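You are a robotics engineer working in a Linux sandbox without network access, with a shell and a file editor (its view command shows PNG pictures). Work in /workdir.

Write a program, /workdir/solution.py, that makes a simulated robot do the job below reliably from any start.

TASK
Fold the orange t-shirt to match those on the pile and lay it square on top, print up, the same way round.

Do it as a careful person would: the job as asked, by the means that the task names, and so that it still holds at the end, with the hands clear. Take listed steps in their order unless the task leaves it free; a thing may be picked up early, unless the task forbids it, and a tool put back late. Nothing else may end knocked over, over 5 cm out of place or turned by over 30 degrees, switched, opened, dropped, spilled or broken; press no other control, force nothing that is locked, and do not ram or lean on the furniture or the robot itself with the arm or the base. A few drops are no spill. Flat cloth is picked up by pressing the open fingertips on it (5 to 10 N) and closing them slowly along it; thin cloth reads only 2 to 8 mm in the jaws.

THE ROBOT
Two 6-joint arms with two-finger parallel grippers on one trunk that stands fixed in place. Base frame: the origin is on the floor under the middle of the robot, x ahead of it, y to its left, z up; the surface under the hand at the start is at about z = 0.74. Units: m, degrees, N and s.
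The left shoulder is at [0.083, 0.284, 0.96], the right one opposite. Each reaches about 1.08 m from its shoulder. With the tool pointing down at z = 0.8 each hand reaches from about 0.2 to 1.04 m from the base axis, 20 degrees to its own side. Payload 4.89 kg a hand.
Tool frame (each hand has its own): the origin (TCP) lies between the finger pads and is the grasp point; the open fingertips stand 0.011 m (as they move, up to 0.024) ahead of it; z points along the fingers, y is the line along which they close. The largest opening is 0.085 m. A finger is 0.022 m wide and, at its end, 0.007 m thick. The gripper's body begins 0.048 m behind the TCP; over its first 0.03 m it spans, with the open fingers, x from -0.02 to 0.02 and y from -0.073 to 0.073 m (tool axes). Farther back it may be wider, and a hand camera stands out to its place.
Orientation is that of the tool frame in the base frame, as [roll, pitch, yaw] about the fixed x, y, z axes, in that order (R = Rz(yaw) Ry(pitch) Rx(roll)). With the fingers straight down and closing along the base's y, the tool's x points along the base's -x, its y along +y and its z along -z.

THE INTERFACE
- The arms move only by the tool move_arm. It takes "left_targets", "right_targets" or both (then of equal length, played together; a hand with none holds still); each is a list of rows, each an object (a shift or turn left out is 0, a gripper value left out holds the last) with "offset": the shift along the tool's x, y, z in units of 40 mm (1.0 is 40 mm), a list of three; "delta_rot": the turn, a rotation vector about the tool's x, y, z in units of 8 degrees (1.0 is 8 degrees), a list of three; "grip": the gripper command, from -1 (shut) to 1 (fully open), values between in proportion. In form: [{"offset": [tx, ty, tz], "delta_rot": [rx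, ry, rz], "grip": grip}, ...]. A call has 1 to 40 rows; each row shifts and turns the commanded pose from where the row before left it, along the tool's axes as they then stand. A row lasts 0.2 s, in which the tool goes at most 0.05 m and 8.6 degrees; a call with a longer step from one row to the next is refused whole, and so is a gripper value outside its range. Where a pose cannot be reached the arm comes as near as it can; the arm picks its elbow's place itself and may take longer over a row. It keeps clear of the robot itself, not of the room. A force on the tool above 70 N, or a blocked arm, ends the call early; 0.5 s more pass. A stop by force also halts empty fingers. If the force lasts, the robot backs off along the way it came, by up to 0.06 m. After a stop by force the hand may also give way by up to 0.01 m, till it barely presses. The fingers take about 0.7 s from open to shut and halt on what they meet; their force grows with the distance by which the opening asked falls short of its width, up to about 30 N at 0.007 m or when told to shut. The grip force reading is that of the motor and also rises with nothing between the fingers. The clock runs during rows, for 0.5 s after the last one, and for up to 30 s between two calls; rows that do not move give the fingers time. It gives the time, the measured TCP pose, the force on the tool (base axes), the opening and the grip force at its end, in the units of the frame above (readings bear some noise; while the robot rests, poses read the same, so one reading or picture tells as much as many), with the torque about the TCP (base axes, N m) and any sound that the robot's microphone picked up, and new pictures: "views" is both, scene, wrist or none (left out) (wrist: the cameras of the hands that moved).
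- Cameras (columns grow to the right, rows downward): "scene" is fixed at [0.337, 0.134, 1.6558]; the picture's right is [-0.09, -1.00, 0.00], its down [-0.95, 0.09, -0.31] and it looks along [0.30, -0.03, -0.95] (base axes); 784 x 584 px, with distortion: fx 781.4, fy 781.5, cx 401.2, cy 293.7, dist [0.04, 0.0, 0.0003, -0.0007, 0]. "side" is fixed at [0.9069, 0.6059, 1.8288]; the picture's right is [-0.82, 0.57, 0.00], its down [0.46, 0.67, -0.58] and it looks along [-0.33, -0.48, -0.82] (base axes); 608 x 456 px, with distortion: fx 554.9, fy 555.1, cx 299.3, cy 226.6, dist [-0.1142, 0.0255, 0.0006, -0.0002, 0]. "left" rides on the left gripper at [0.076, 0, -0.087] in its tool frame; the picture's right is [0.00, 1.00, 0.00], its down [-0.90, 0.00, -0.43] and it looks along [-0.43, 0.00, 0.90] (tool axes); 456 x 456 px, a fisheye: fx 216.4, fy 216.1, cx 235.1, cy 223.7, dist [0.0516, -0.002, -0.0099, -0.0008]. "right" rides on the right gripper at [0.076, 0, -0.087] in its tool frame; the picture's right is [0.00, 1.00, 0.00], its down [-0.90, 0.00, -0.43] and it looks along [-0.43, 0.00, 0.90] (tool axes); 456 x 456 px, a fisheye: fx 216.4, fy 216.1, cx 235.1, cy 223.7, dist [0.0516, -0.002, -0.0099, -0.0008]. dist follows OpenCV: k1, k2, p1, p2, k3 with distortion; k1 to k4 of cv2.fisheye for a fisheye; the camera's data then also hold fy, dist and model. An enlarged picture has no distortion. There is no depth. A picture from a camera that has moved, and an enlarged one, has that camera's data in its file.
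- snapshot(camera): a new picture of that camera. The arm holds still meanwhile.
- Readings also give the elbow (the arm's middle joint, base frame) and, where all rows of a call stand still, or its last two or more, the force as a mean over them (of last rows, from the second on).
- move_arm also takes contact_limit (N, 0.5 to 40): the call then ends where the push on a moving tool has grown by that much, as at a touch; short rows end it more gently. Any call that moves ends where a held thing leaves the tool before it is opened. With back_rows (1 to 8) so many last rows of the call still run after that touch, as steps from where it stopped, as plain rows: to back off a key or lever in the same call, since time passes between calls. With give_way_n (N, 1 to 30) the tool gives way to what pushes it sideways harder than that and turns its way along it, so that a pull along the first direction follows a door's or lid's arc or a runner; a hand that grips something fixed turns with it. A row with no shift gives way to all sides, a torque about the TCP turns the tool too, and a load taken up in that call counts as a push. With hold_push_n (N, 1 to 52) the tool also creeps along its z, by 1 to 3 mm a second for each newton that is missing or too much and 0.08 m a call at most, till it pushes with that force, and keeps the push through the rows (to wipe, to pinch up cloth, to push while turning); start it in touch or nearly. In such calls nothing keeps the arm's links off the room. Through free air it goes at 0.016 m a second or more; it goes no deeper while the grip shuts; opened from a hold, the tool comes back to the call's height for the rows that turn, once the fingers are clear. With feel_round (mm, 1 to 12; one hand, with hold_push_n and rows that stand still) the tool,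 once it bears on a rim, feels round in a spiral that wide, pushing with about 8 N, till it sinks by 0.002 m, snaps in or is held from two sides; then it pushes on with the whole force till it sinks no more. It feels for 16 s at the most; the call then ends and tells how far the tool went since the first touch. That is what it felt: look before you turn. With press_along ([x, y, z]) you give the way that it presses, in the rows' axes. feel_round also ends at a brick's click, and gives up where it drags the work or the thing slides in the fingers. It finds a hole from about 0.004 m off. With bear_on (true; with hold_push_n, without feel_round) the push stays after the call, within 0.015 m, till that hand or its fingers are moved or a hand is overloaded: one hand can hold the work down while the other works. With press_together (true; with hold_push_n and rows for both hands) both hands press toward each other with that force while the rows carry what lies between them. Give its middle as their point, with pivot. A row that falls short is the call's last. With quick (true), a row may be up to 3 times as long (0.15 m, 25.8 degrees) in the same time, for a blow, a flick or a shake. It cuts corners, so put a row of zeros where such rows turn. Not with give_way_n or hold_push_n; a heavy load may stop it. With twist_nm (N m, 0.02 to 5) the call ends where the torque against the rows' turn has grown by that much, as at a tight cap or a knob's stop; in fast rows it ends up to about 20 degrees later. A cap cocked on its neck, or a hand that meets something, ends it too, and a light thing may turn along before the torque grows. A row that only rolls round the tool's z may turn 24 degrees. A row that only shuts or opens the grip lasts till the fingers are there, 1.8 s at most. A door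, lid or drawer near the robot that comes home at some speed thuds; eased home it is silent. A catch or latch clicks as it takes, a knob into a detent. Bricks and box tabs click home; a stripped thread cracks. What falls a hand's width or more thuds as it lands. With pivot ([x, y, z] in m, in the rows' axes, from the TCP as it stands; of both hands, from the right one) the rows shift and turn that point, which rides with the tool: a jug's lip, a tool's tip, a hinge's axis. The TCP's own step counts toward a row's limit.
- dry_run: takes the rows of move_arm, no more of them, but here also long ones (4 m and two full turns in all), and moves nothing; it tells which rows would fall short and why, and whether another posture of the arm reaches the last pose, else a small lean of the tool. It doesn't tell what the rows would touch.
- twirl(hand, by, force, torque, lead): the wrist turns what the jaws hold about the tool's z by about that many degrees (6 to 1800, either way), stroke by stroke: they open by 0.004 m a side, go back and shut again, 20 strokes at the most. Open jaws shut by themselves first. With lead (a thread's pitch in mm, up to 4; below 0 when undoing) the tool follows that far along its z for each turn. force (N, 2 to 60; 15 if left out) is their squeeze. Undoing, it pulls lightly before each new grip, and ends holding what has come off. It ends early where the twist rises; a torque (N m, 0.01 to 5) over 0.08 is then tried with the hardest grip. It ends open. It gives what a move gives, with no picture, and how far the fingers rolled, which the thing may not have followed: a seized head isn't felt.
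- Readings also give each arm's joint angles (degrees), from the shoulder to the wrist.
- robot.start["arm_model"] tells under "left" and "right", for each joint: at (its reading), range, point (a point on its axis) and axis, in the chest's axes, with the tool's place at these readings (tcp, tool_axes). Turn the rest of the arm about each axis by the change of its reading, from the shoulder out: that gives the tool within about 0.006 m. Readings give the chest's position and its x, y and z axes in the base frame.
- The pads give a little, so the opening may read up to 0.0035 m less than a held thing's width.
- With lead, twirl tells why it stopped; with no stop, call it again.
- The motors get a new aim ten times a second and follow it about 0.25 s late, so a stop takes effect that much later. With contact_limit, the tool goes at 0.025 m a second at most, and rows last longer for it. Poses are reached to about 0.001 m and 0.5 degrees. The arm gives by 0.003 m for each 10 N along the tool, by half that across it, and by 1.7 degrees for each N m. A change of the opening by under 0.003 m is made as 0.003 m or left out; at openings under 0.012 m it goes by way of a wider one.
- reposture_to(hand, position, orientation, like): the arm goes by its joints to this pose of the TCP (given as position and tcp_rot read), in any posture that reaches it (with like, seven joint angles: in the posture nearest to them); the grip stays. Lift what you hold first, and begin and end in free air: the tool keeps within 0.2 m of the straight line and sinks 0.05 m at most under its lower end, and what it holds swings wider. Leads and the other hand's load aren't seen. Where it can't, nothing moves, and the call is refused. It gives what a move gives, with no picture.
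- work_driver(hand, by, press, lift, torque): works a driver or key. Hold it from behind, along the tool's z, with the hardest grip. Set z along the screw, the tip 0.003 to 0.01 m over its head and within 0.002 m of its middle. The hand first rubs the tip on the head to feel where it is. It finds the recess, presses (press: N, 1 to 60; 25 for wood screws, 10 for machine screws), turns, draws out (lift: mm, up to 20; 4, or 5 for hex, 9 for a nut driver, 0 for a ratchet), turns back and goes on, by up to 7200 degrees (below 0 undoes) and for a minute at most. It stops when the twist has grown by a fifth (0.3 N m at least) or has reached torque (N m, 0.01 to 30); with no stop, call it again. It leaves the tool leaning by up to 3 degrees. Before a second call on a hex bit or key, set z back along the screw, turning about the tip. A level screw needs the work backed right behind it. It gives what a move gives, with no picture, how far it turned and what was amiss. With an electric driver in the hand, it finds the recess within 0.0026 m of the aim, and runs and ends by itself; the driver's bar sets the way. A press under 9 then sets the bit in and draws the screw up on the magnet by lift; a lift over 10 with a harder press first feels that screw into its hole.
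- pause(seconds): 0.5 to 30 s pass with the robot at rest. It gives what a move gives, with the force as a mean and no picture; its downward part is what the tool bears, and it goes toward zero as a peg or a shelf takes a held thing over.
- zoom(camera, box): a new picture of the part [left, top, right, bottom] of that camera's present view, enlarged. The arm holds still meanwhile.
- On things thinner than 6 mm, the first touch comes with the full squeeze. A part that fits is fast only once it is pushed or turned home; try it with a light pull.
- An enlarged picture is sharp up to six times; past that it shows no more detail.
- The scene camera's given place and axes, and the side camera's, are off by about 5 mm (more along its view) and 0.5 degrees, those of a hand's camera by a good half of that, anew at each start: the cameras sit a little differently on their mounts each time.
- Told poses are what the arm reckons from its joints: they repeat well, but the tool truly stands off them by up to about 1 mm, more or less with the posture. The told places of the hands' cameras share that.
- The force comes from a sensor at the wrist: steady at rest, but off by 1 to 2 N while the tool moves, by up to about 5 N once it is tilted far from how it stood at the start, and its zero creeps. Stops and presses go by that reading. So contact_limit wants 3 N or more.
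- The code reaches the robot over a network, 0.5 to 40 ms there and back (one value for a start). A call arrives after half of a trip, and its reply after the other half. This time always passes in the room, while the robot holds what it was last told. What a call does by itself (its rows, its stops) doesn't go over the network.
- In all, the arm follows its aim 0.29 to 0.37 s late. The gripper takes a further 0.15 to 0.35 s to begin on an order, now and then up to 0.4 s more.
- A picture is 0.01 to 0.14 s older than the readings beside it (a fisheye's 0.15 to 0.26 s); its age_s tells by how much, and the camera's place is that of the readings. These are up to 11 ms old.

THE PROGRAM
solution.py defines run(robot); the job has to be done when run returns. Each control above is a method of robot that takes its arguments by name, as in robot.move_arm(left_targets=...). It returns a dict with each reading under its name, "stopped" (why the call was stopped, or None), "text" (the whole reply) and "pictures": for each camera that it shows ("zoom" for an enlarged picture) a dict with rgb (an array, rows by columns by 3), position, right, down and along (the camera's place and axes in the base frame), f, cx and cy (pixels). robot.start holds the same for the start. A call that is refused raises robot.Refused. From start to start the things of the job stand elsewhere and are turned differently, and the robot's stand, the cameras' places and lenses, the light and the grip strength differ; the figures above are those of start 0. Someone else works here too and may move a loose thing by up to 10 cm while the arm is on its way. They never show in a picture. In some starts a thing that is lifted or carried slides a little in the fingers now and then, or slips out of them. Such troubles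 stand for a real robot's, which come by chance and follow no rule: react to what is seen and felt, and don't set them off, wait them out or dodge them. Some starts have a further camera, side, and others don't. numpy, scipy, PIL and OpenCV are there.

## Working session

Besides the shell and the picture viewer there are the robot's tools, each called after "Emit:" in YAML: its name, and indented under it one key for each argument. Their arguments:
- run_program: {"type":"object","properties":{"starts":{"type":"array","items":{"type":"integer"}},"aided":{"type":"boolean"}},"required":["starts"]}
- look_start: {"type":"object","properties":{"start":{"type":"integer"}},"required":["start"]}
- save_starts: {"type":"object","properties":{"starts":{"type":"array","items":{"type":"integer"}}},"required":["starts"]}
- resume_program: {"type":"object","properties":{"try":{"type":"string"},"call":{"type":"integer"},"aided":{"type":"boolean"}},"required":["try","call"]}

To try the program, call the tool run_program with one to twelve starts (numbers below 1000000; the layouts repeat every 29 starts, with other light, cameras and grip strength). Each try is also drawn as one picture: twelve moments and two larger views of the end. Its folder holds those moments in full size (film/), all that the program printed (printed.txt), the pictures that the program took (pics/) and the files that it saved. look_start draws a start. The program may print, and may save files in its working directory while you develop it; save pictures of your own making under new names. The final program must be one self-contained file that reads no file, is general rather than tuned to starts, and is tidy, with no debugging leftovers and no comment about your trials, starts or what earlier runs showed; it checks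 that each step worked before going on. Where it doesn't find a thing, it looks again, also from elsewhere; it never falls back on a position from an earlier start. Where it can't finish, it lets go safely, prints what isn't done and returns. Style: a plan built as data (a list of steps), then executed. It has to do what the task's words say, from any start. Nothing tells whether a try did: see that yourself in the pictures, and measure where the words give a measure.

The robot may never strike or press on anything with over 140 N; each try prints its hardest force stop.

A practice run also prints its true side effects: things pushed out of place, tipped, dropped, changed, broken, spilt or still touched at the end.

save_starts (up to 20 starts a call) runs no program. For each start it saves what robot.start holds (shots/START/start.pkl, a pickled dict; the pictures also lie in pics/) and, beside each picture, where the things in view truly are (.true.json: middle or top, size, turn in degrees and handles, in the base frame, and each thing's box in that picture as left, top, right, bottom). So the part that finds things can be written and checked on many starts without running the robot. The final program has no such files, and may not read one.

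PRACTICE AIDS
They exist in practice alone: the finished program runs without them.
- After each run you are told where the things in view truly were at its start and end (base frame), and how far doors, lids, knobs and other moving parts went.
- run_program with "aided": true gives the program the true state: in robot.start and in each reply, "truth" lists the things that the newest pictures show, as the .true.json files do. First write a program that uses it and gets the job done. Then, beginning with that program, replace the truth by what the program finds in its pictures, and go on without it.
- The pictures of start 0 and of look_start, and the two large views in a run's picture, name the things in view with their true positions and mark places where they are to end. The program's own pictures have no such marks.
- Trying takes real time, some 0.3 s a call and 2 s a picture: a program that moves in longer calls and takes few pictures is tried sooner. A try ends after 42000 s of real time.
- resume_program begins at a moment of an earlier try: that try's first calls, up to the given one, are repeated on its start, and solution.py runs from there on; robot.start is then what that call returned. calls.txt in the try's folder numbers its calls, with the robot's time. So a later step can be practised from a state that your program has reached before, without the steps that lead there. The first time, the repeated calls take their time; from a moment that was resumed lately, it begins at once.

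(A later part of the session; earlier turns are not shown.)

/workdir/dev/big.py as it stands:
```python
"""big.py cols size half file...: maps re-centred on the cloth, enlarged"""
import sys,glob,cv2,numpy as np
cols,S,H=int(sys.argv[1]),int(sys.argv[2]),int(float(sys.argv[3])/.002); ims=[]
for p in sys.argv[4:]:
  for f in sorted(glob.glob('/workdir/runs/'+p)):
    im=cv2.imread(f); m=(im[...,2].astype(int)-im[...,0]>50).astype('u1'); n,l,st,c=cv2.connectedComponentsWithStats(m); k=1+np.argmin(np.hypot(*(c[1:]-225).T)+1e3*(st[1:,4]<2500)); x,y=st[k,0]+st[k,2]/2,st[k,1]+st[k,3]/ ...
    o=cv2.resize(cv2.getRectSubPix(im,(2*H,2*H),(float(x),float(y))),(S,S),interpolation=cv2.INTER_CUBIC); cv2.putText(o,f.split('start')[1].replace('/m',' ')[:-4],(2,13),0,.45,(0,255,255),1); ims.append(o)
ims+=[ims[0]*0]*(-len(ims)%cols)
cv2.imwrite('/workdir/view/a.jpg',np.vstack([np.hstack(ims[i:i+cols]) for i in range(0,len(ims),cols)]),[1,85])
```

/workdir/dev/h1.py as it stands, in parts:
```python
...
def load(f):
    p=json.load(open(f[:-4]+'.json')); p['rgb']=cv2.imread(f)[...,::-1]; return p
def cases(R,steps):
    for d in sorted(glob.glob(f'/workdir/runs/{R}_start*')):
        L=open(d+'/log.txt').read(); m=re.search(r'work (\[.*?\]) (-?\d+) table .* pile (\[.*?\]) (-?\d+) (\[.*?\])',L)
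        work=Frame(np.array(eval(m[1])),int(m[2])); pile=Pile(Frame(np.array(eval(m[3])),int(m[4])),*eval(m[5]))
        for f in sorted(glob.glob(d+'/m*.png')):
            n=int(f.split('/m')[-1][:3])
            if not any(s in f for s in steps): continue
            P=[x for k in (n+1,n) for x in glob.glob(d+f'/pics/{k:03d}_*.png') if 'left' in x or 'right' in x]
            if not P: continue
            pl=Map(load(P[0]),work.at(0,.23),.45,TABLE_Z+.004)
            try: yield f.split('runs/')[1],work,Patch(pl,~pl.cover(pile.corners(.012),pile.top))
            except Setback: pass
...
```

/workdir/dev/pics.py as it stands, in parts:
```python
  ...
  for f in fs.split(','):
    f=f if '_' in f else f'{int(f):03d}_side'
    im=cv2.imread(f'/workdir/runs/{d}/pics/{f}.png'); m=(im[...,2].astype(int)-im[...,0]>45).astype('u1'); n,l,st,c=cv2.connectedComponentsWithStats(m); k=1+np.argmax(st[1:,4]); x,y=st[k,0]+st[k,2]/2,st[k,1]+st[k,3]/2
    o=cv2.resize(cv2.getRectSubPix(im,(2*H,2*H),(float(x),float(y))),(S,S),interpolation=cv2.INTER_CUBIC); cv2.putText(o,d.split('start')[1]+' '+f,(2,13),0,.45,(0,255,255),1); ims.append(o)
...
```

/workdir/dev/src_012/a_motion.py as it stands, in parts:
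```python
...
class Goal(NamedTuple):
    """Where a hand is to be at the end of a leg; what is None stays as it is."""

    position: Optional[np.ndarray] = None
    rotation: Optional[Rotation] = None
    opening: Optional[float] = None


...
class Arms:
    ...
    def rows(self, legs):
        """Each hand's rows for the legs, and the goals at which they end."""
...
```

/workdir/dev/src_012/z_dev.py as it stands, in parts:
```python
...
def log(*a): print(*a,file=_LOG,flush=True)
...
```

View /workdir/view/b.jpg

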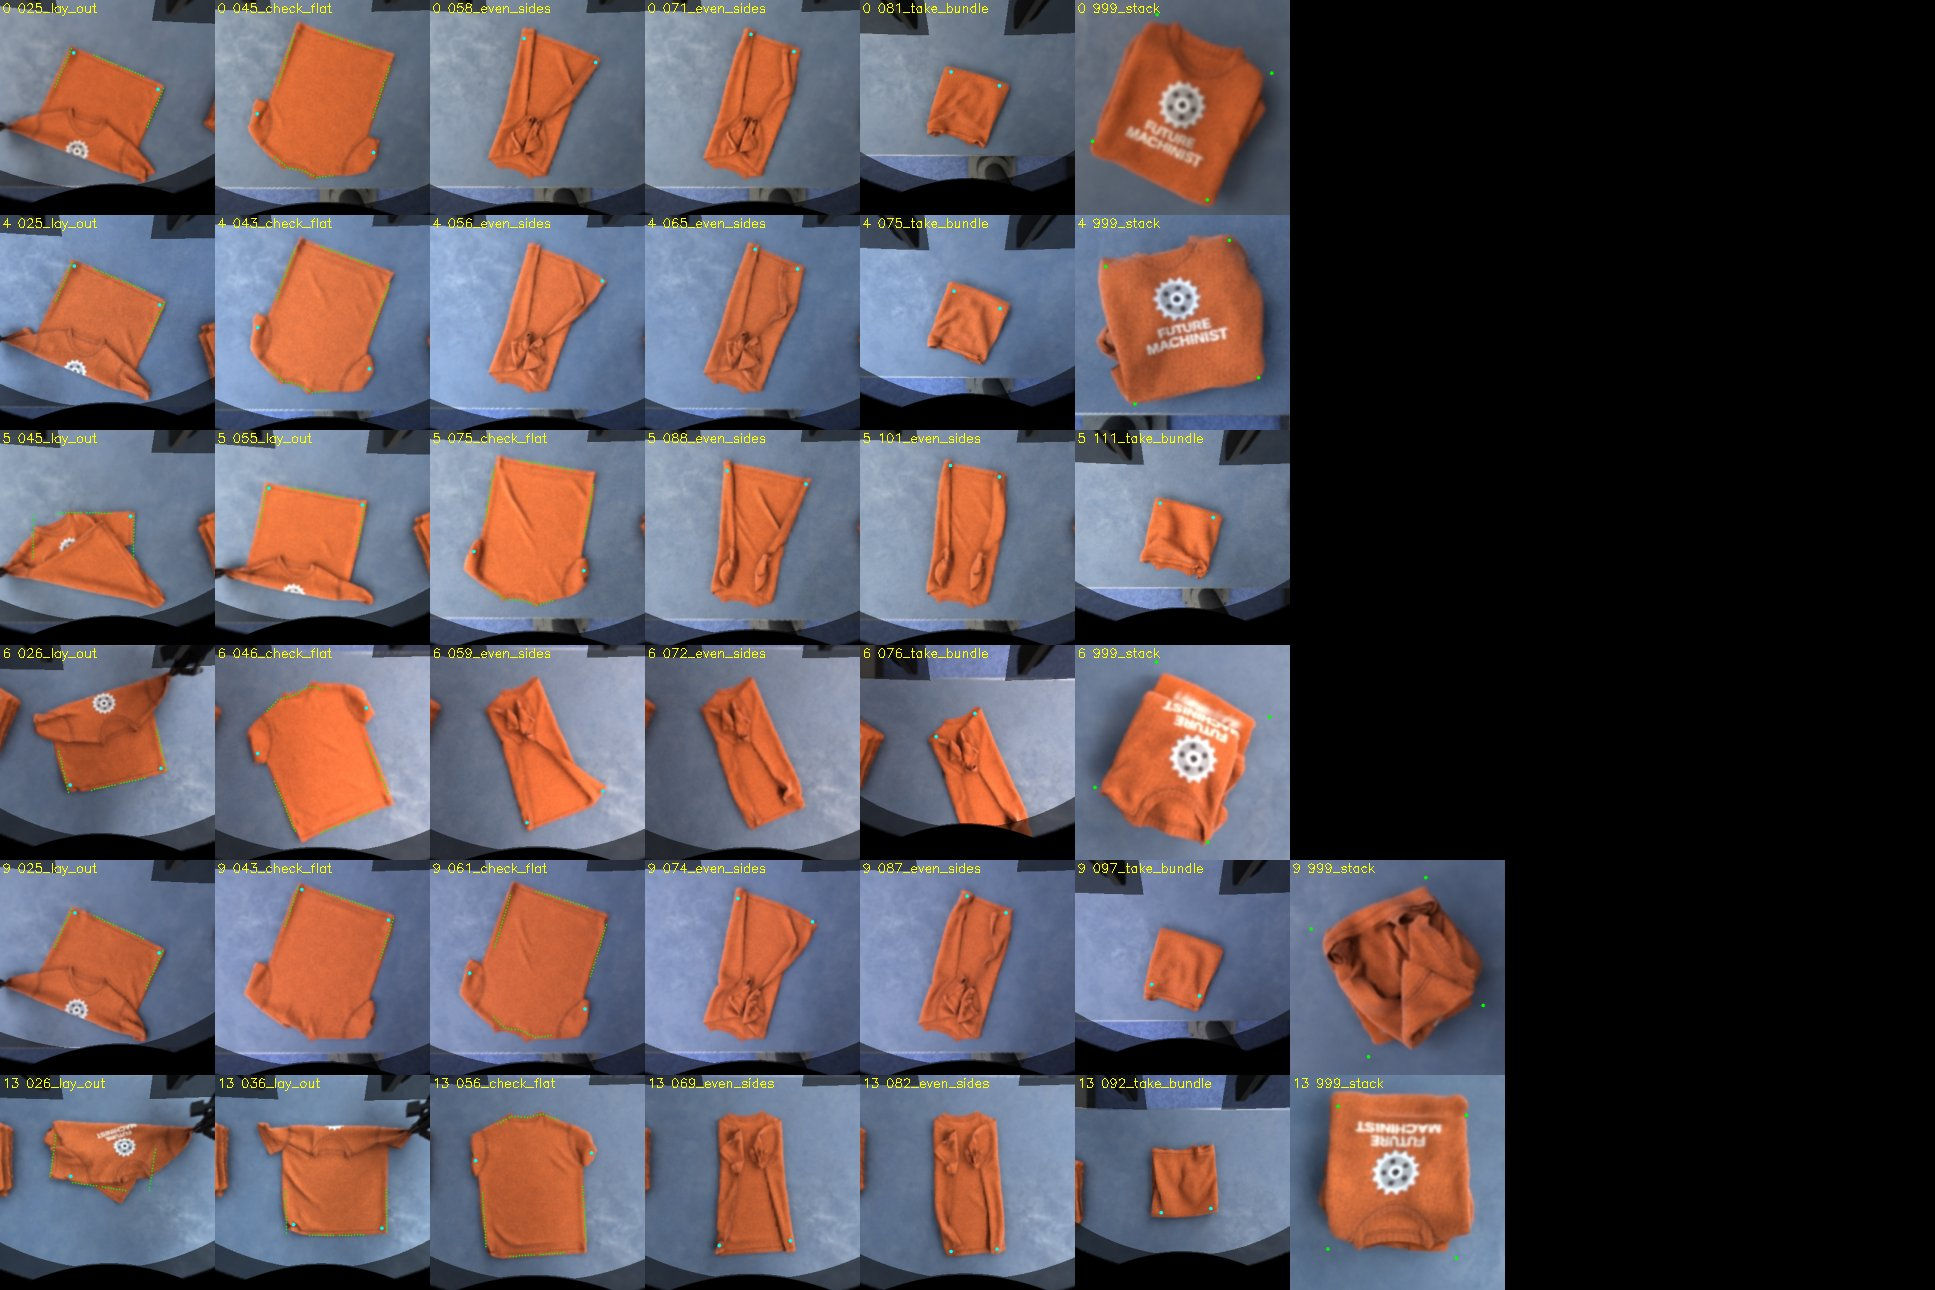

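View /workdir/view/a.jpg

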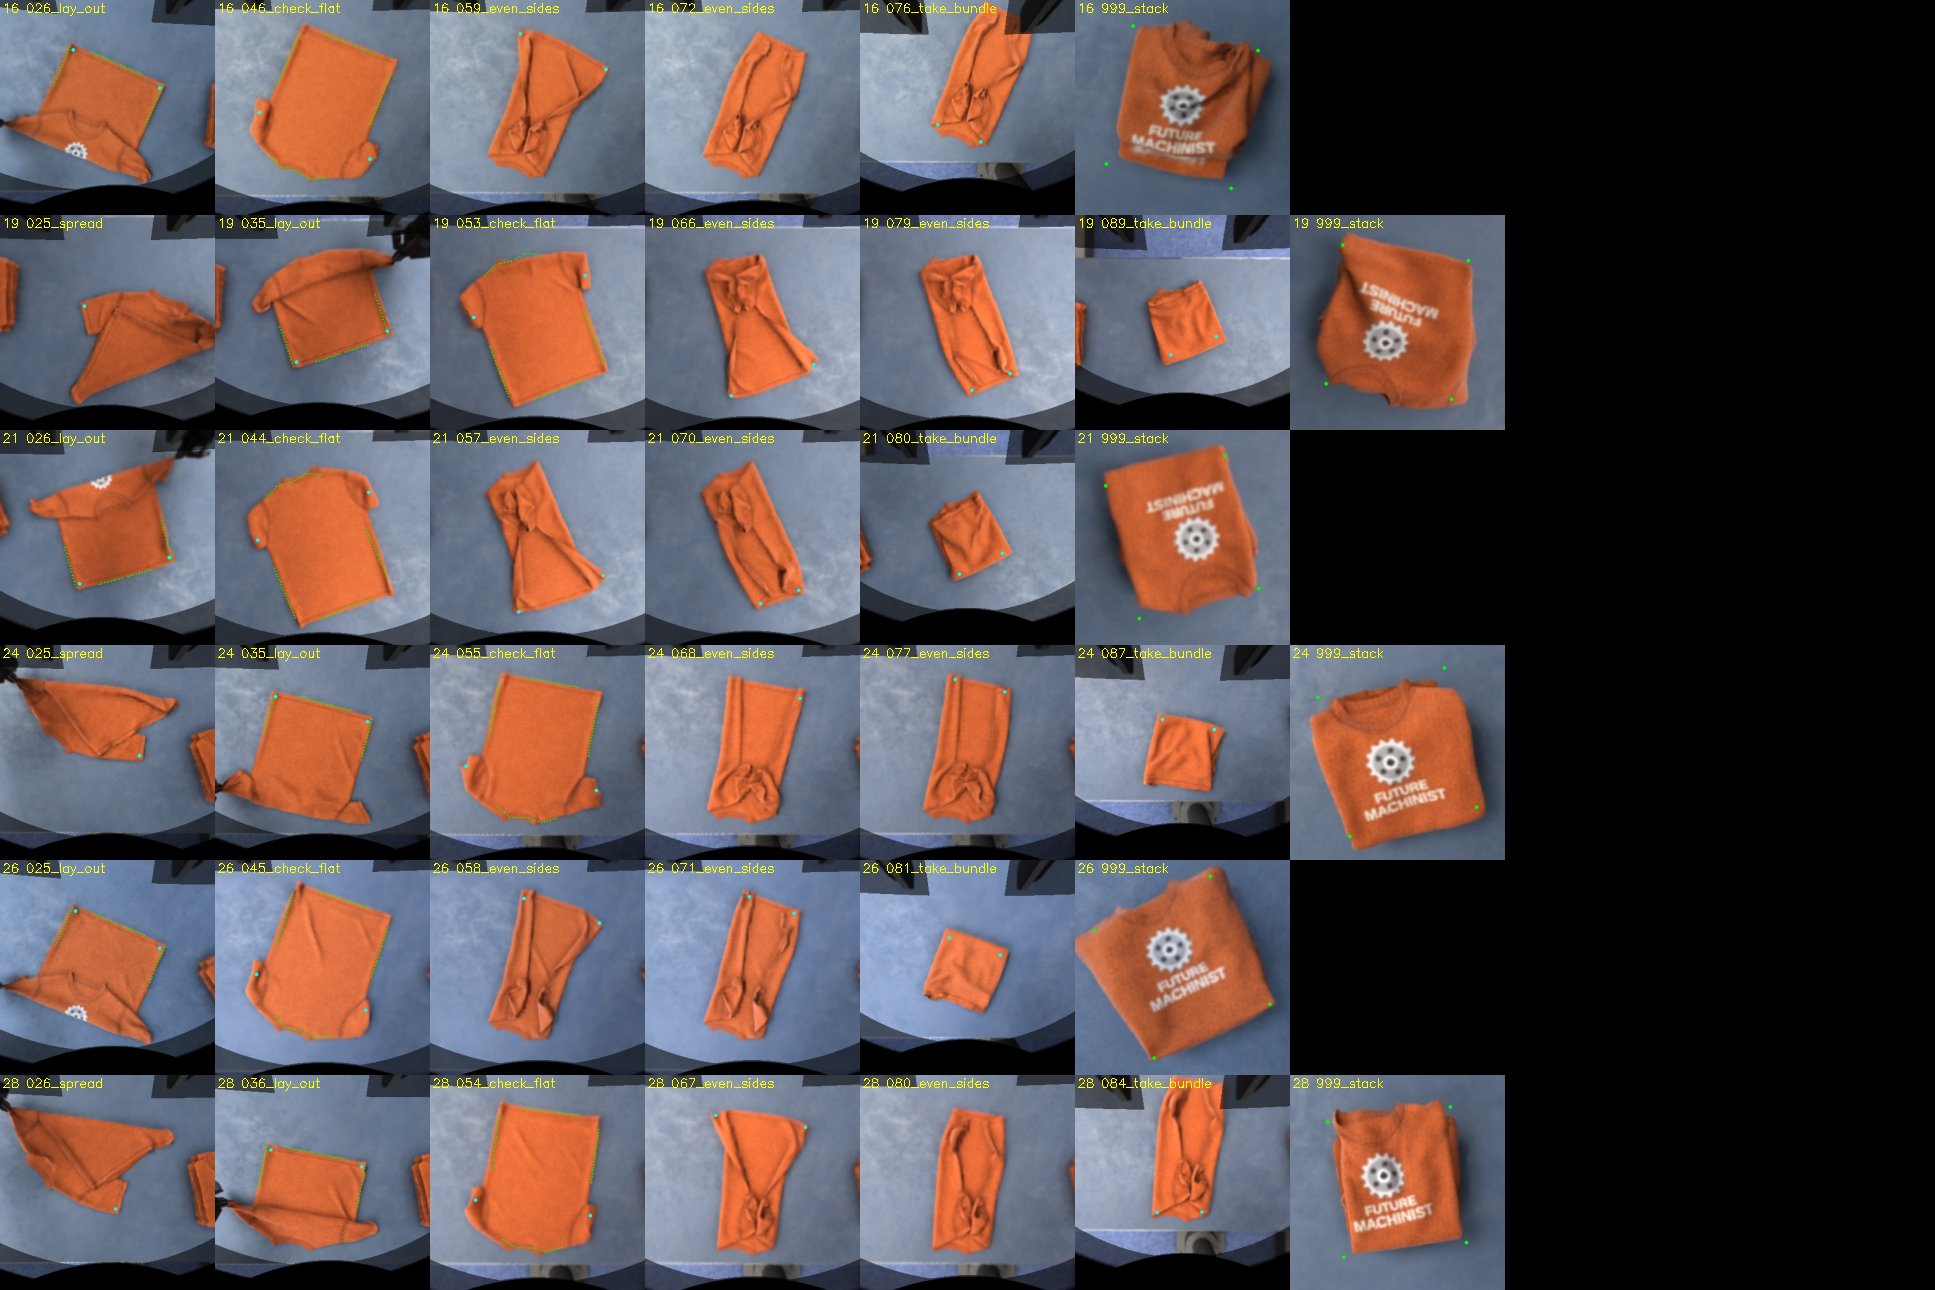

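View /workdir/runs/012_start13/film.png

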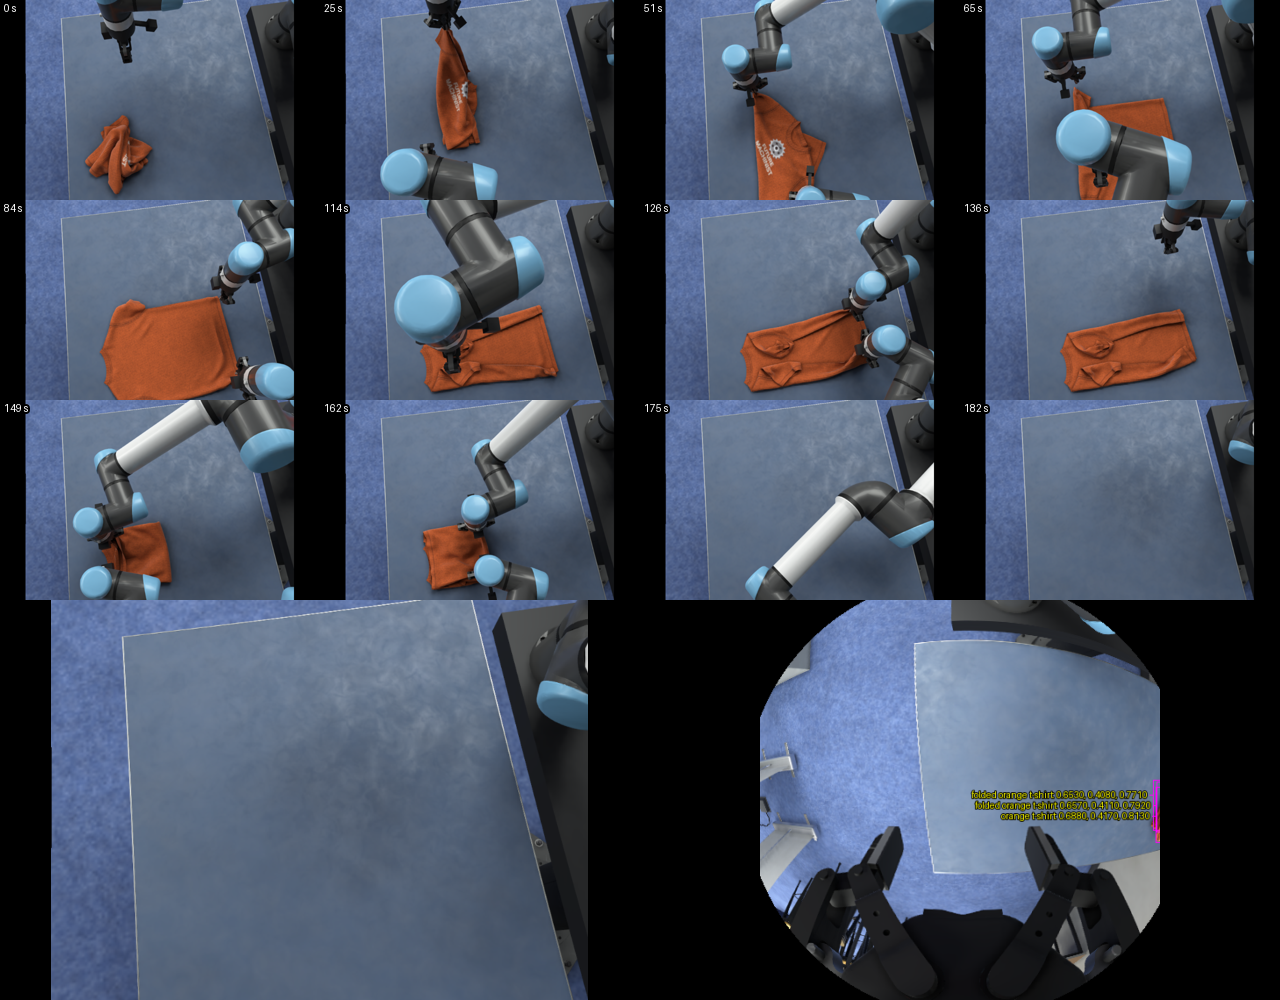

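```bash
cd /workdir; ls runs/012_start13/film; for n in 0 13 21 24; do echo == $n; sed -n '/== take_bundle/,$p' runs/012_start$n/log.txt | cut -c1-175; ls runs/012_start$n/pics | grep side.png | tail -7 | tr '\n' ' '; done
```

```text
00_0s.png
01_25s.png
02_51s.png
03_65s.png
04_84s.png
05_114s.png
06_126s.png
07_136s.png
08_149s.png
09_162s.png
10_175s.png
11_182s.png
== 0
== take_bundle
#78 [3392] t=143.2 n=8 L [0.45, 0.518, 1.151] F[-0.0, 0.0, 0.0] w85.2/0 R [0.739, -0.304, 1.074] F[0.0, 0.0, 0.0] w85.2/0 
#79 snapshot {'camera': 'right'}
     tee [[0.469, 0.339, 0.747], [0.459, 0.241, 0.745], [0.544, 0.199, 0.755], [0.585, 0.285, 0.757]] [0.467, 0.275, 0.742] 0.778
#80 [3397] t=145.1 n=5 L [0.647, 0.233, 1.052] F[-1.0, 1.0, 0.0] w85.2/0 R [0.449, -0.519, 1.147] F[0.0, 0.0, -0.0] w85.2/0 
#81 snapshot {'camera': 'left'}
     tee [[0.469, 0.339, 0.747], [0.459, 0.241, 0.745], [0.544, 0.199, 0.755], [0.585, 0.285, 0.757]] [0.467, 0.275, 0.742] 0.778
     area 0.0495 print 0.0000 [0.575, 0.235]
     bundle [0.113, -0.104, 0.01, 0.237]
     bites {'left': ([0.689, 0.286], -108), 'right': ([0.643, 0.125], 72)}
#82 [3403] t=147.6 n=8 L [0.69, 0.288, 0.878] F[-1.0, 0.0, 0.0] w39.9/0 R [0.644, 0.125, 0.881] F[1.0, 1.0, -0.0] w39.9/0 
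#83 [3498] t=150.4 n=6 L [0.689, 0.285, 0.772] F[-2.0, 0.0, 8.0] w22.8/4 R [0.645, 0.126, 0.772] F[-1.0, 1.0, 7.0] w24.5/4 
#84 [3591] t=152.2 n=2 L [0.689, 0.285, 0.772] F[-0.0, 0.0, 6.0] w6.8/11 R [0.645, 0.126, 0.774] F[-1.0, 1.0, 8.0] w8.0/14 
== stack
#86 [3692] t=154.8 n=9 L [0.515, 0.342, 1.09] F[-1.0, -1.0, 0.0] w6.0/9 R [0.461, 0.185, 1.089] F[0.0, 0.0, -0.0] w7.1/13 
#88 [3854] t=159.5 n=16 L [0.831, -0.288, 1.068] F[-1.0, 0.0, -2.0] w4.8/30 R [0.769, -0.45, 1.08] F[0.0, 1.0, -1.0] w7.1/12 
#90 [3934] t=161.7 n=6 L [0.708, -0.23, 0.946] F[-0.0, -0.0, 0.0] w4.4/29 R [0.636, -0.382, 0.945] F[1.0, 0.0, -0.0] w7.1/12 
#92 [4003] t=163.3 n=4 L [0.61, -0.182, 0.851] F[0.0, -1.0, 1.0] w4.4/30 R [0.535, -0.331, 0.849] F[0.0, 1.0, 0.0] w7.1/12 
#94 [4076] t=165.2 n=3 L [0.575, -0.165, 0.852] F[-0.0, 0.0, 0.0] w22.4/0 R [0.499, -0.313, 0.85] F[1.0, 0.0, 0.0] w21.9/0 
#96 [4099] t=167.1 n=2 L [0.574, -0.165, 0.943] F[-1.0, -0.0, 1.0] w35.5/0 R [0.498, -0.312, 0.94] F[0.0, 1.0, 0.0] w35.2/0 
== check_stack
#97 [4104] t=169.7 n=9 L [0.449, 0.518, 1.153] F[-0.0, -0.0, 1.0] w85.2/0 R [0.74, -0.305, 1.075] F[0.0, -0.0, 0.0] w85.2/0 
#98 snapshot {'camera': 'right'}
     tee [[0.791, -0.239, 0.802], [0.703, -0.424, 0.807], [0.665, -0.341, 0.807], [0.694, -0.265, 0.807]] [0.776, -0.345, 0.804] 0.834
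#99 [4110] t=171.6 n=5 L [0.451, 0.52, 1.15] F[-1.0, -0.0, 1.0] w85.2/0 R [0.45, -0.52, 1.148] F[1.0, -0.0, -1.0] w85.2/0 
045_side.png 088_side.png 090_side.png 092_side.png 094_side.png 096_side.png 098_side.png == 13
== take_bundle
#89 [3957] t=154.3 n=8 L [0.736, 0.412, 1.076] F[-0.0, 0.0, -1.0] w85.2/0 R [0.446, -0.514, 1.152] F[1.0, 0.0, -0.0] w85.2/0 
#90 snapshot {'camera': 'left'}
     tee [[0.819, -0.088, 0.742], [0.793, 0.014, 0.758], [0.692, 0.071, 0.76], [0.685, -0.057, 0.759]] [0.805, -0.011, 0.742] 0.787
#91 [3963] t=156.8 n=8 L [0.45, 0.521, 1.151] F[0.0, 0.0, 1.0] w85.2/0 R [0.775, -0.028, 1.049] F[-0.0, -0.0, -0.0] w85.2/0 
#92 snapshot {'camera': 'right'}
     tee [[0.819, -0.088, 0.742], [0.793, 0.014, 0.758], [0.692, 0.071, 0.76], [0.685, -0.057, 0.759]] [0.805, -0.011, 0.742] 0.787
     area 0.0491 print 0.0000 [0.695, -0.032]
     bundle [0.101, -0.114, 0.007, 0.235]
     bites {'left': ([0.593, 0.044], -86), 'right': ([0.607, -0.121], 94)}
#93 [3969] t=158.8 n=6 L [0.59, 0.045, 0.874] F[-1.0, 1.0, -0.0] w40.0/0 R [0.608, -0.122, 0.878] F[0.0, 0.0, 0.0] w40.4/0 
#94 [4060] t=161.5 n=5 L [0.596, 0.044, 0.772] F[2.0, 1.0, 8.0] w22.7/3 R [0.609, -0.121, 0.771] F[2.0, -0.0, 9.0] w22.7/3 
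#95 [4153] t=163.3 n=2 L [0.595, 0.045, 0.772] F[0.0, 1.0, 7.0] w7.5/36 R [0.609, -0.121, 0.772] F[1.0, 0.0, 5.0] w8.1/17 
== stack
#97 [4236] t=165.8 n=9 L [0.782, 0.054, 1.087] F[-1.0, 1.0, -1.0] w7.2/35 R [0.792, -0.107, 1.087] F[0.0, 0.0, -1.0] w8.1/17 
#99 [4303] t=168.9 n=12 L [0.525, 0.507, 1.081] F[0.0, 0.0, -0.0] w7.2/34 R [0.512, 0.339, 1.072] F[0.0, -0.0, -0.0] w8.1/17 
#101 [4373] t=171.6 n=5 L [0.652, 0.497, 0.943] F[-0.0, 0.0, 0.0] w7.2/34 R [0.638, 0.325, 0.943] F[0.0, 1.0, 0.0] w8.1/17 
#103 [4424] t=173.1 n=4 L [0.766, 0.488, 0.847] F[-0.0, 0.0, 0.0] w7.2/35 R [0.747, 0.314, 0.844] F[-0.0, 1.0, 2.0] w8.1/17 
#105 [4481] t=175.3 n=3 L [0.805, 0.485, 0.848] F[0.0, 1.0, -0.0] w22.4/0 R [0.771, 0.311, 0.846] F[0.0, 0.0, 1.0] w22.0/0 
#107 [4510] t=177.4 n=2 L [0.805, 0.484, 0.938] F[-0.0, 0.0, -0.0] w35.2/0 R [0.753, 0.295, 0.936] F[1.0, 1.0, 0.0] w34.8/0 
== check_stack
#108 [4515] t=180.4 n=11 L [0.732, 0.412, 1.072] F[-0.0, 2.0, -1.0] w85.2/0 R [0.443, -0.516, 1.155] F[0.0, 0.0, -0.0] w85.2/0 
#109 snapshot {'camera': 'left'}
     tee [[0.578, 0.31, 0.813], [0.606, 0.515, 0.81], [0.669, 0.526, 0.806], [0.659, 0.385, 0.808]] [0.56, 0.421, 0.804] 0.838
#110 [4520] t=182.3 n=5 L [0.451, 0.522, 1.151] F[0.0, 1.0, 1.0] w85.2/0 R [0.451, -0.521, 1.151] F[0.0, 0.0, 0.0] w85.2/0 
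055_side.png 098_side.png 100_side.png 102_side.png 104_side.png 106_side.png 108_side.png == 21
== take_bundle
#77 [3381] t=144.1 n=8 L [0.783, 0.321, 1.072] F[1.0, -1.0, 1.0] w85.2/0 R [0.449, -0.518, 1.148] F[0.0, -0.0, -0.0] w85.2/0 
#78 snapshot {'camera': 'left'}
     tee [[0.823, -0.099, 0.745], [0.781, -0.065, 0.748], [0.714, -0.062, 0.752], [0.729, -0.149, 0.755]] [0.846, -0.1, 0.742] 0.781
#79 [3389] t=147.3 n=7 L [0.452, 0.523, 1.149] F[-0.0, -1.0, 0.0] w85.2/0 R [0.791, -0.123, 1.054] F[0.0, -0.0, 0.0] w85.2/0 
#80 snapshot {'camera': 'right'}
     tee [[0.823, -0.099, 0.745], [0.781, -0.065, 0.748], [0.714, -0.062, 0.752], [0.729, -0.149, 0.755]] [0.846, -0.1, 0.742] 0.781
     area 0.0492 print 0.0000 [0.717, -0.127]
     bundle [0.098, -0.112, -0.002, 0.239]
     bites {'left': ([0.591, -0.095], -67), 'right': ([0.661, -0.239], 113)}
#81 [3396] t=149.9 n=8 L [0.588, -0.096, 0.875] F[-0.0, -0.0, 0.0] w55.3/0 R [0.662, -0.239, 0.875] F[1.0, -0.0, 0.0] w55.3/0 
#82 [3536] t=153.2 n=5 L [0.594, -0.094, 0.77] F[2.0, 0.0, 11.0] w24.5/3 R [0.664, -0.238, 0.771] F[2.0, 0.0, 14.0] w25.2/5 
#83 [3648] t=155.1 n=2 L [0.592, -0.095, 0.772] F[-0.0, -2.0, 4.0] w8.3/18 R [0.662, -0.238, 0.772] F[0.0, -1.0, 7.0] w7.7/12 
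== stack
#85 [3773] t=158.2 n=11 L [0.776, -0.014, 1.111] F[-0.0, -1.0, 1.0] w8.0/17 R [0.839, -0.162, 1.111] F[1.0, -1.0, -0.0] w7.1/12 
#87 [3873] t=161.1 n=11 L [0.539, 0.361, 1.1] F[-1.0, -1.0, 0.0] w8.0/17 R [0.576, 0.206, 1.1] F[-0.0, -0.0, -0.0] w7.1/12 
#89 [3945] t=163.1 n=6 L [0.682, 0.395, 0.942] F[0.0, -0.0, 1.0] w8.0/17 R [0.718, 0.238, 0.942] F[0.0, -0.0, -0.0] w7.1/12 
#91 [4053] t=165.7 n=4 L [0.782, 0.421, 0.856] F[-0.0, -0.0, 2.0] w8.0/17 R [0.812, 0.26, 0.854] F[-0.0, -1.0, 0.0] w6.8/12 
#93 [4119] t=167.5 n=3 L [0.82, 0.431, 0.858] F[-0.0, -0.0, 0.0] w21.9/0 R [0.827, 0.263, 0.855] F[0.0, -1.0, -0.0] w21.9/0 
#95 [4141] t=169.3 n=2 L [0.82, 0.431, 0.948] F[0.0, -1.0, 0.0] w34.8/0 R [0.808, 0.246, 0.944] F[1.0, -1.0, 0.0] w34.8/0 
== check_stack
#96 [4148] t=173.3 n=11 L [0.781, 0.32, 1.073] F[-1.0, 0.0, 1.0] w84.8/0 R [0.448, -0.52, 1.147] F[0.0, -0.0, 0.0] w84.8/0 
#97 snapshot {'camera': 'left'}
     tee [[0.66, 0.21, 0.812], [0.641, 0.386, 0.811], [0.667, 0.371, 0.82], [0.7, 0.295, 0.807]] [0.589, 0.264, 0.801] 0.836
#98 [4152] t=175.2 n=6 L [0.451, 0.522, 1.15] F[0.0, 0.0, 0.0] w84.8/0 R [0.45, -0.52, 1.15] F[0.0, -1.0, 1.0] w84.8/0 
043_side.png 086_side.png 088_side.png 090_side.png 092_side.png 094_side.png 096_side.png == 24
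== take_bundle
#84 [3611] t=151.0 n=7 L [0.45, 0.519, 1.151] F[0.0, -0.0, 1.0] w85.1/0 R [0.666, -0.362, 1.074] F[-1.0, 0.0, -0.0] w85.1/0 
#85 snapshot {'camera': 'right'}
     tee [[0.402, 0.221, 0.749], [0.393, 0.087, 0.751], [0.519, 0.088, 0.764], [0.548, 0.136, 0.754]] [0.418, 0.164, 0.742] 0.785
#86 [3618] t=153.3 n=6 L [0.594, 0.127, 1.052] F[0.0, 0.0, 1.0] w85.1/0 R [0.45, -0.52, 1.151] F[-1.0, -0.0, 0.0] w85.1/0 
#87 snapshot {'camera': 'left'}
     tee [[0.402, 0.221, 0.749], [0.393, 0.087, 0.751], [0.519, 0.088, 0.764], [0.548, 0.136, 0.754]] [0.418, 0.164, 0.742] 0.785
     area 0.0523 print 0.0000 [0.513, 0.124]
     bundle [0.109, -0.117, 0.003, 0.234]
     bites {'left': ([0.627, 0.193], -100), 'right': ([0.593, 0.02], 80)}
#88 [3624] t=156.6 n=7 L [0.627, 0.194, 0.878] F[0.0, -0.0, 1.0] w40.3/0 R [0.592, 0.018, 0.876] F[-1.0, -0.0, -0.0] w40.0/0 
#89 [3732] t=159.6 n=5 L [0.628, 0.193, 0.771] F[-0.0, 0.0, 10.0] w24.4/4 R [0.593, 0.019, 0.771] F[-2.0, 0.0, 7.0] w21.8/2 
#90 [3835] t=161.4 n=2 L [0.628, 0.192, 0.772] F[-0.0, -1.0, 7.0] w7.0/21 R [0.593, 0.019, 0.772] F[-1.0, -1.0, 6.0] w8.1/14 
== stack
#92 [3991] t=164.9 n=9 L [0.439, 0.227, 1.088] F[-0.0, -1.0, -0.0] w7.0/20 R [0.408, 0.055, 1.087] F[-0.0, 0.0, -0.0] w7.0/12 
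#94 [4114] t=168.6 n=14 L [0.718, -0.237, 1.076] F[0.0, -0.0, 0.0] w6.7/20 R [0.765, -0.414, 1.08] F[-1.0, 0.0, -0.0] w6.7/12 
#96 [4184] t=170.8 n=6 L [0.579, -0.275, 0.943] F[0.0, -0.0, 0.0] w6.7/20 R [0.619, -0.448, 0.942] F[-0.0, 0.0, 0.0] w6.7/12 
#98 [4233] t=172.4 n=4 L [0.468, -0.3, 0.845] F[2.0, 0.0, 2.0] w6.7/20 R [0.506, -0.474, 0.845] F[0.0, 0.0, 0.0] w7.0/12 
#100 [4294] t=175.2 n=3 L [0.428, -0.31, 0.846] F[0.0, -0.0, 1.0] w21.8/0 R [0.467, -0.484, 0.847] F[0.0, 0.0, -0.0] w21.8/0 
#102 [4317] t=178.0 n=2 L [0.428, -0.31, 0.936] F[-0.0, -0.0, 0.0] w34.8/0 R [0.468, -0.483, 0.937] F[-0.0, -0.0, -0.0] w35.2/0 
== check_stack
#103 [4321] t=180.8 n=10 L [0.452, 0.52, 1.15] F[-0.0, -0.0, 1.0] w85.1/0 R [0.665, -0.362, 1.072] F[-1.0, -0.0, -0.0] w85.1/0 
#104 snapshot {'camera': 'right'}
     tee [[0.641, -0.228, 0.804], [0.665, -0.428, 0.814], [0.617, -0.389, 0.811], [0.573, -0.345, 0.81]] [0.68, -0.318, 0.804] 0.839
#105 [4326] t=182.6 n=4 L [0.45, 0.52, 1.15] F[0.0, 0.0, 0.0] w85.1/0 R [0.45, -0.52, 1.152] F[0.0, 0.0, -0.0] w85.1/0 
054_side.png 093_side.png 095_side.png 097_side.png 099_side.png 101_side.png 103_side.png 
```

```bash
cd /workdir; cat > dev/side.py <<'E'
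"""side.py size half ROUND_startN:n,n,.. : pictures cropped round the pile (or TCP with AT=tcp)"""
import sys,cv2,numpy as np,json,re,glob
S,H=int(sys.argv[1]),float(sys.argv[2]); rows=[]
for a in sys.argv[3:]:
  d,fs=a.split(':'); D=f'/workdir/runs/{d}'; L=open(D+'/log.txt').read(); m=re.search(r'pile (\[.*?\])',L); P=np.array(eval(m[1])+[.88]); row=[]
  if fs.startswith('-'): fs=[f.split('/')[-1][:-4] for f in sorted(glob.glob(D+'/pics/*_side.png'))[int(fs):]]
  else: fs=[f if '_' in f else f'{int(f):03d}_side' for f in fs.split(',')]
  for f in fs:
    im=cv2.imread(f'{D}/pics/{f}.png'); c=json.load(open(f'{D}/pics/{f}.json')); r=P-c['position']; z=r@c['along']; x,y=c['cx']+c['f']*(r@c['right'])/z,c['cy']+c['f']*(r@c['down'])/z; h=int(H*c['f']/z)
    o=cv2.resize(cv2.getRectSubPix(im,(2*h,2*h),(float(x),float(y))),(S,S),interpolation=cv2.INTER_CUBIC); cv2.putText(o,d.split('start')[1]+' '+f,(2,13),0,.45,(0,255,255),1); row.append(o)
  rows.append(row)
n=max(map(len,rows)); cv2.imwrite('/workdir/view/a.jpg',np.vstack([np.hstack(r+[r[0]*0]*(n-len(r))) for r in rows]),[1,85])
E
python3 dev/side.py 330 .26 012_start0:-5 012_start13:-5 012_start21:-5 012_start24:-5
```

```text
(no output)
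```

View /workdir/view/a.jpg

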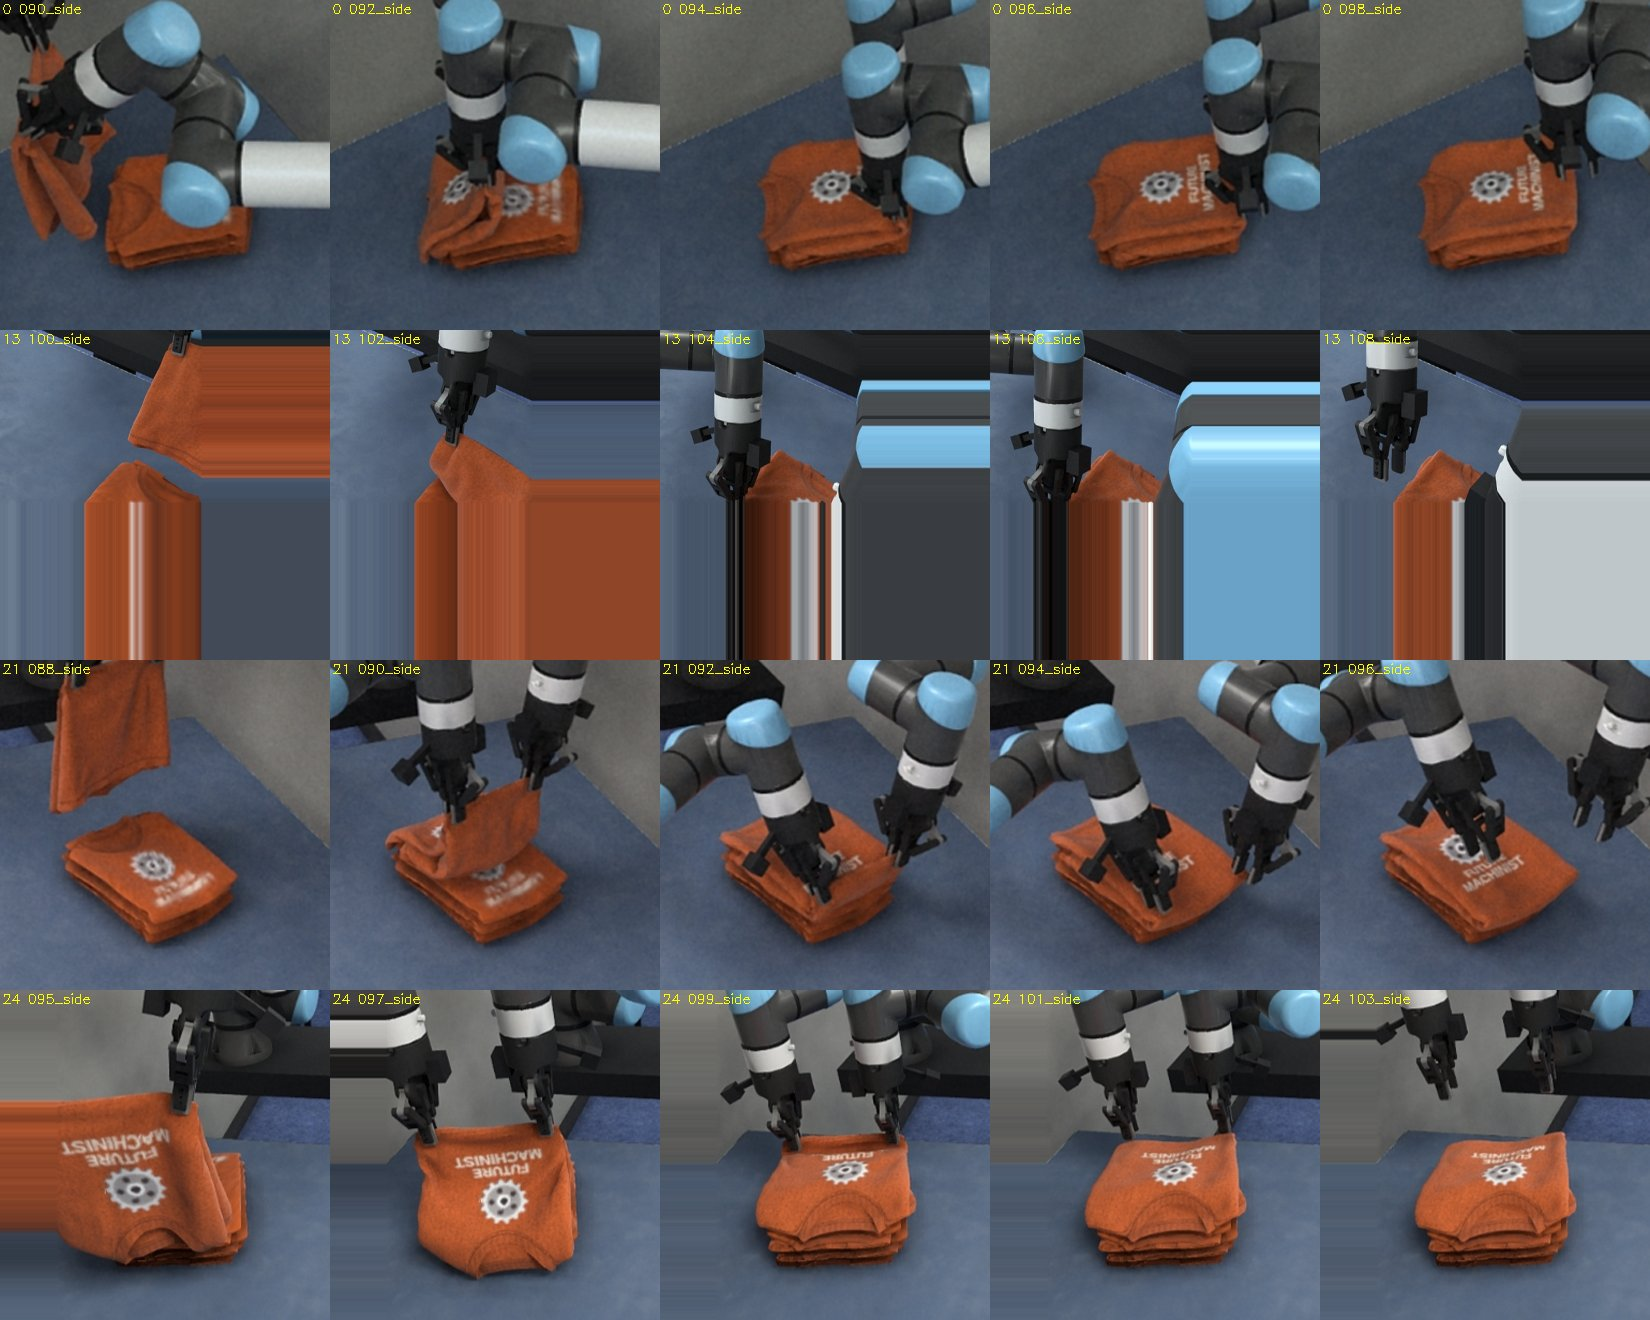

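```bash
cd /workdir; python3 dev/big.py 4 450 .29 '012_start0/m045*' '012_start0/m058*' '012_start0/m071*' '012_start0/m081*' '012_start13/m056*' '012_start13/m069*' '012_start13/m082*' '012_start13/m092*' '012_start24/m055*' '012_start24/m068*' '012_start24/m077*' '012_start24/m087*'
```

```text
(no output)
```

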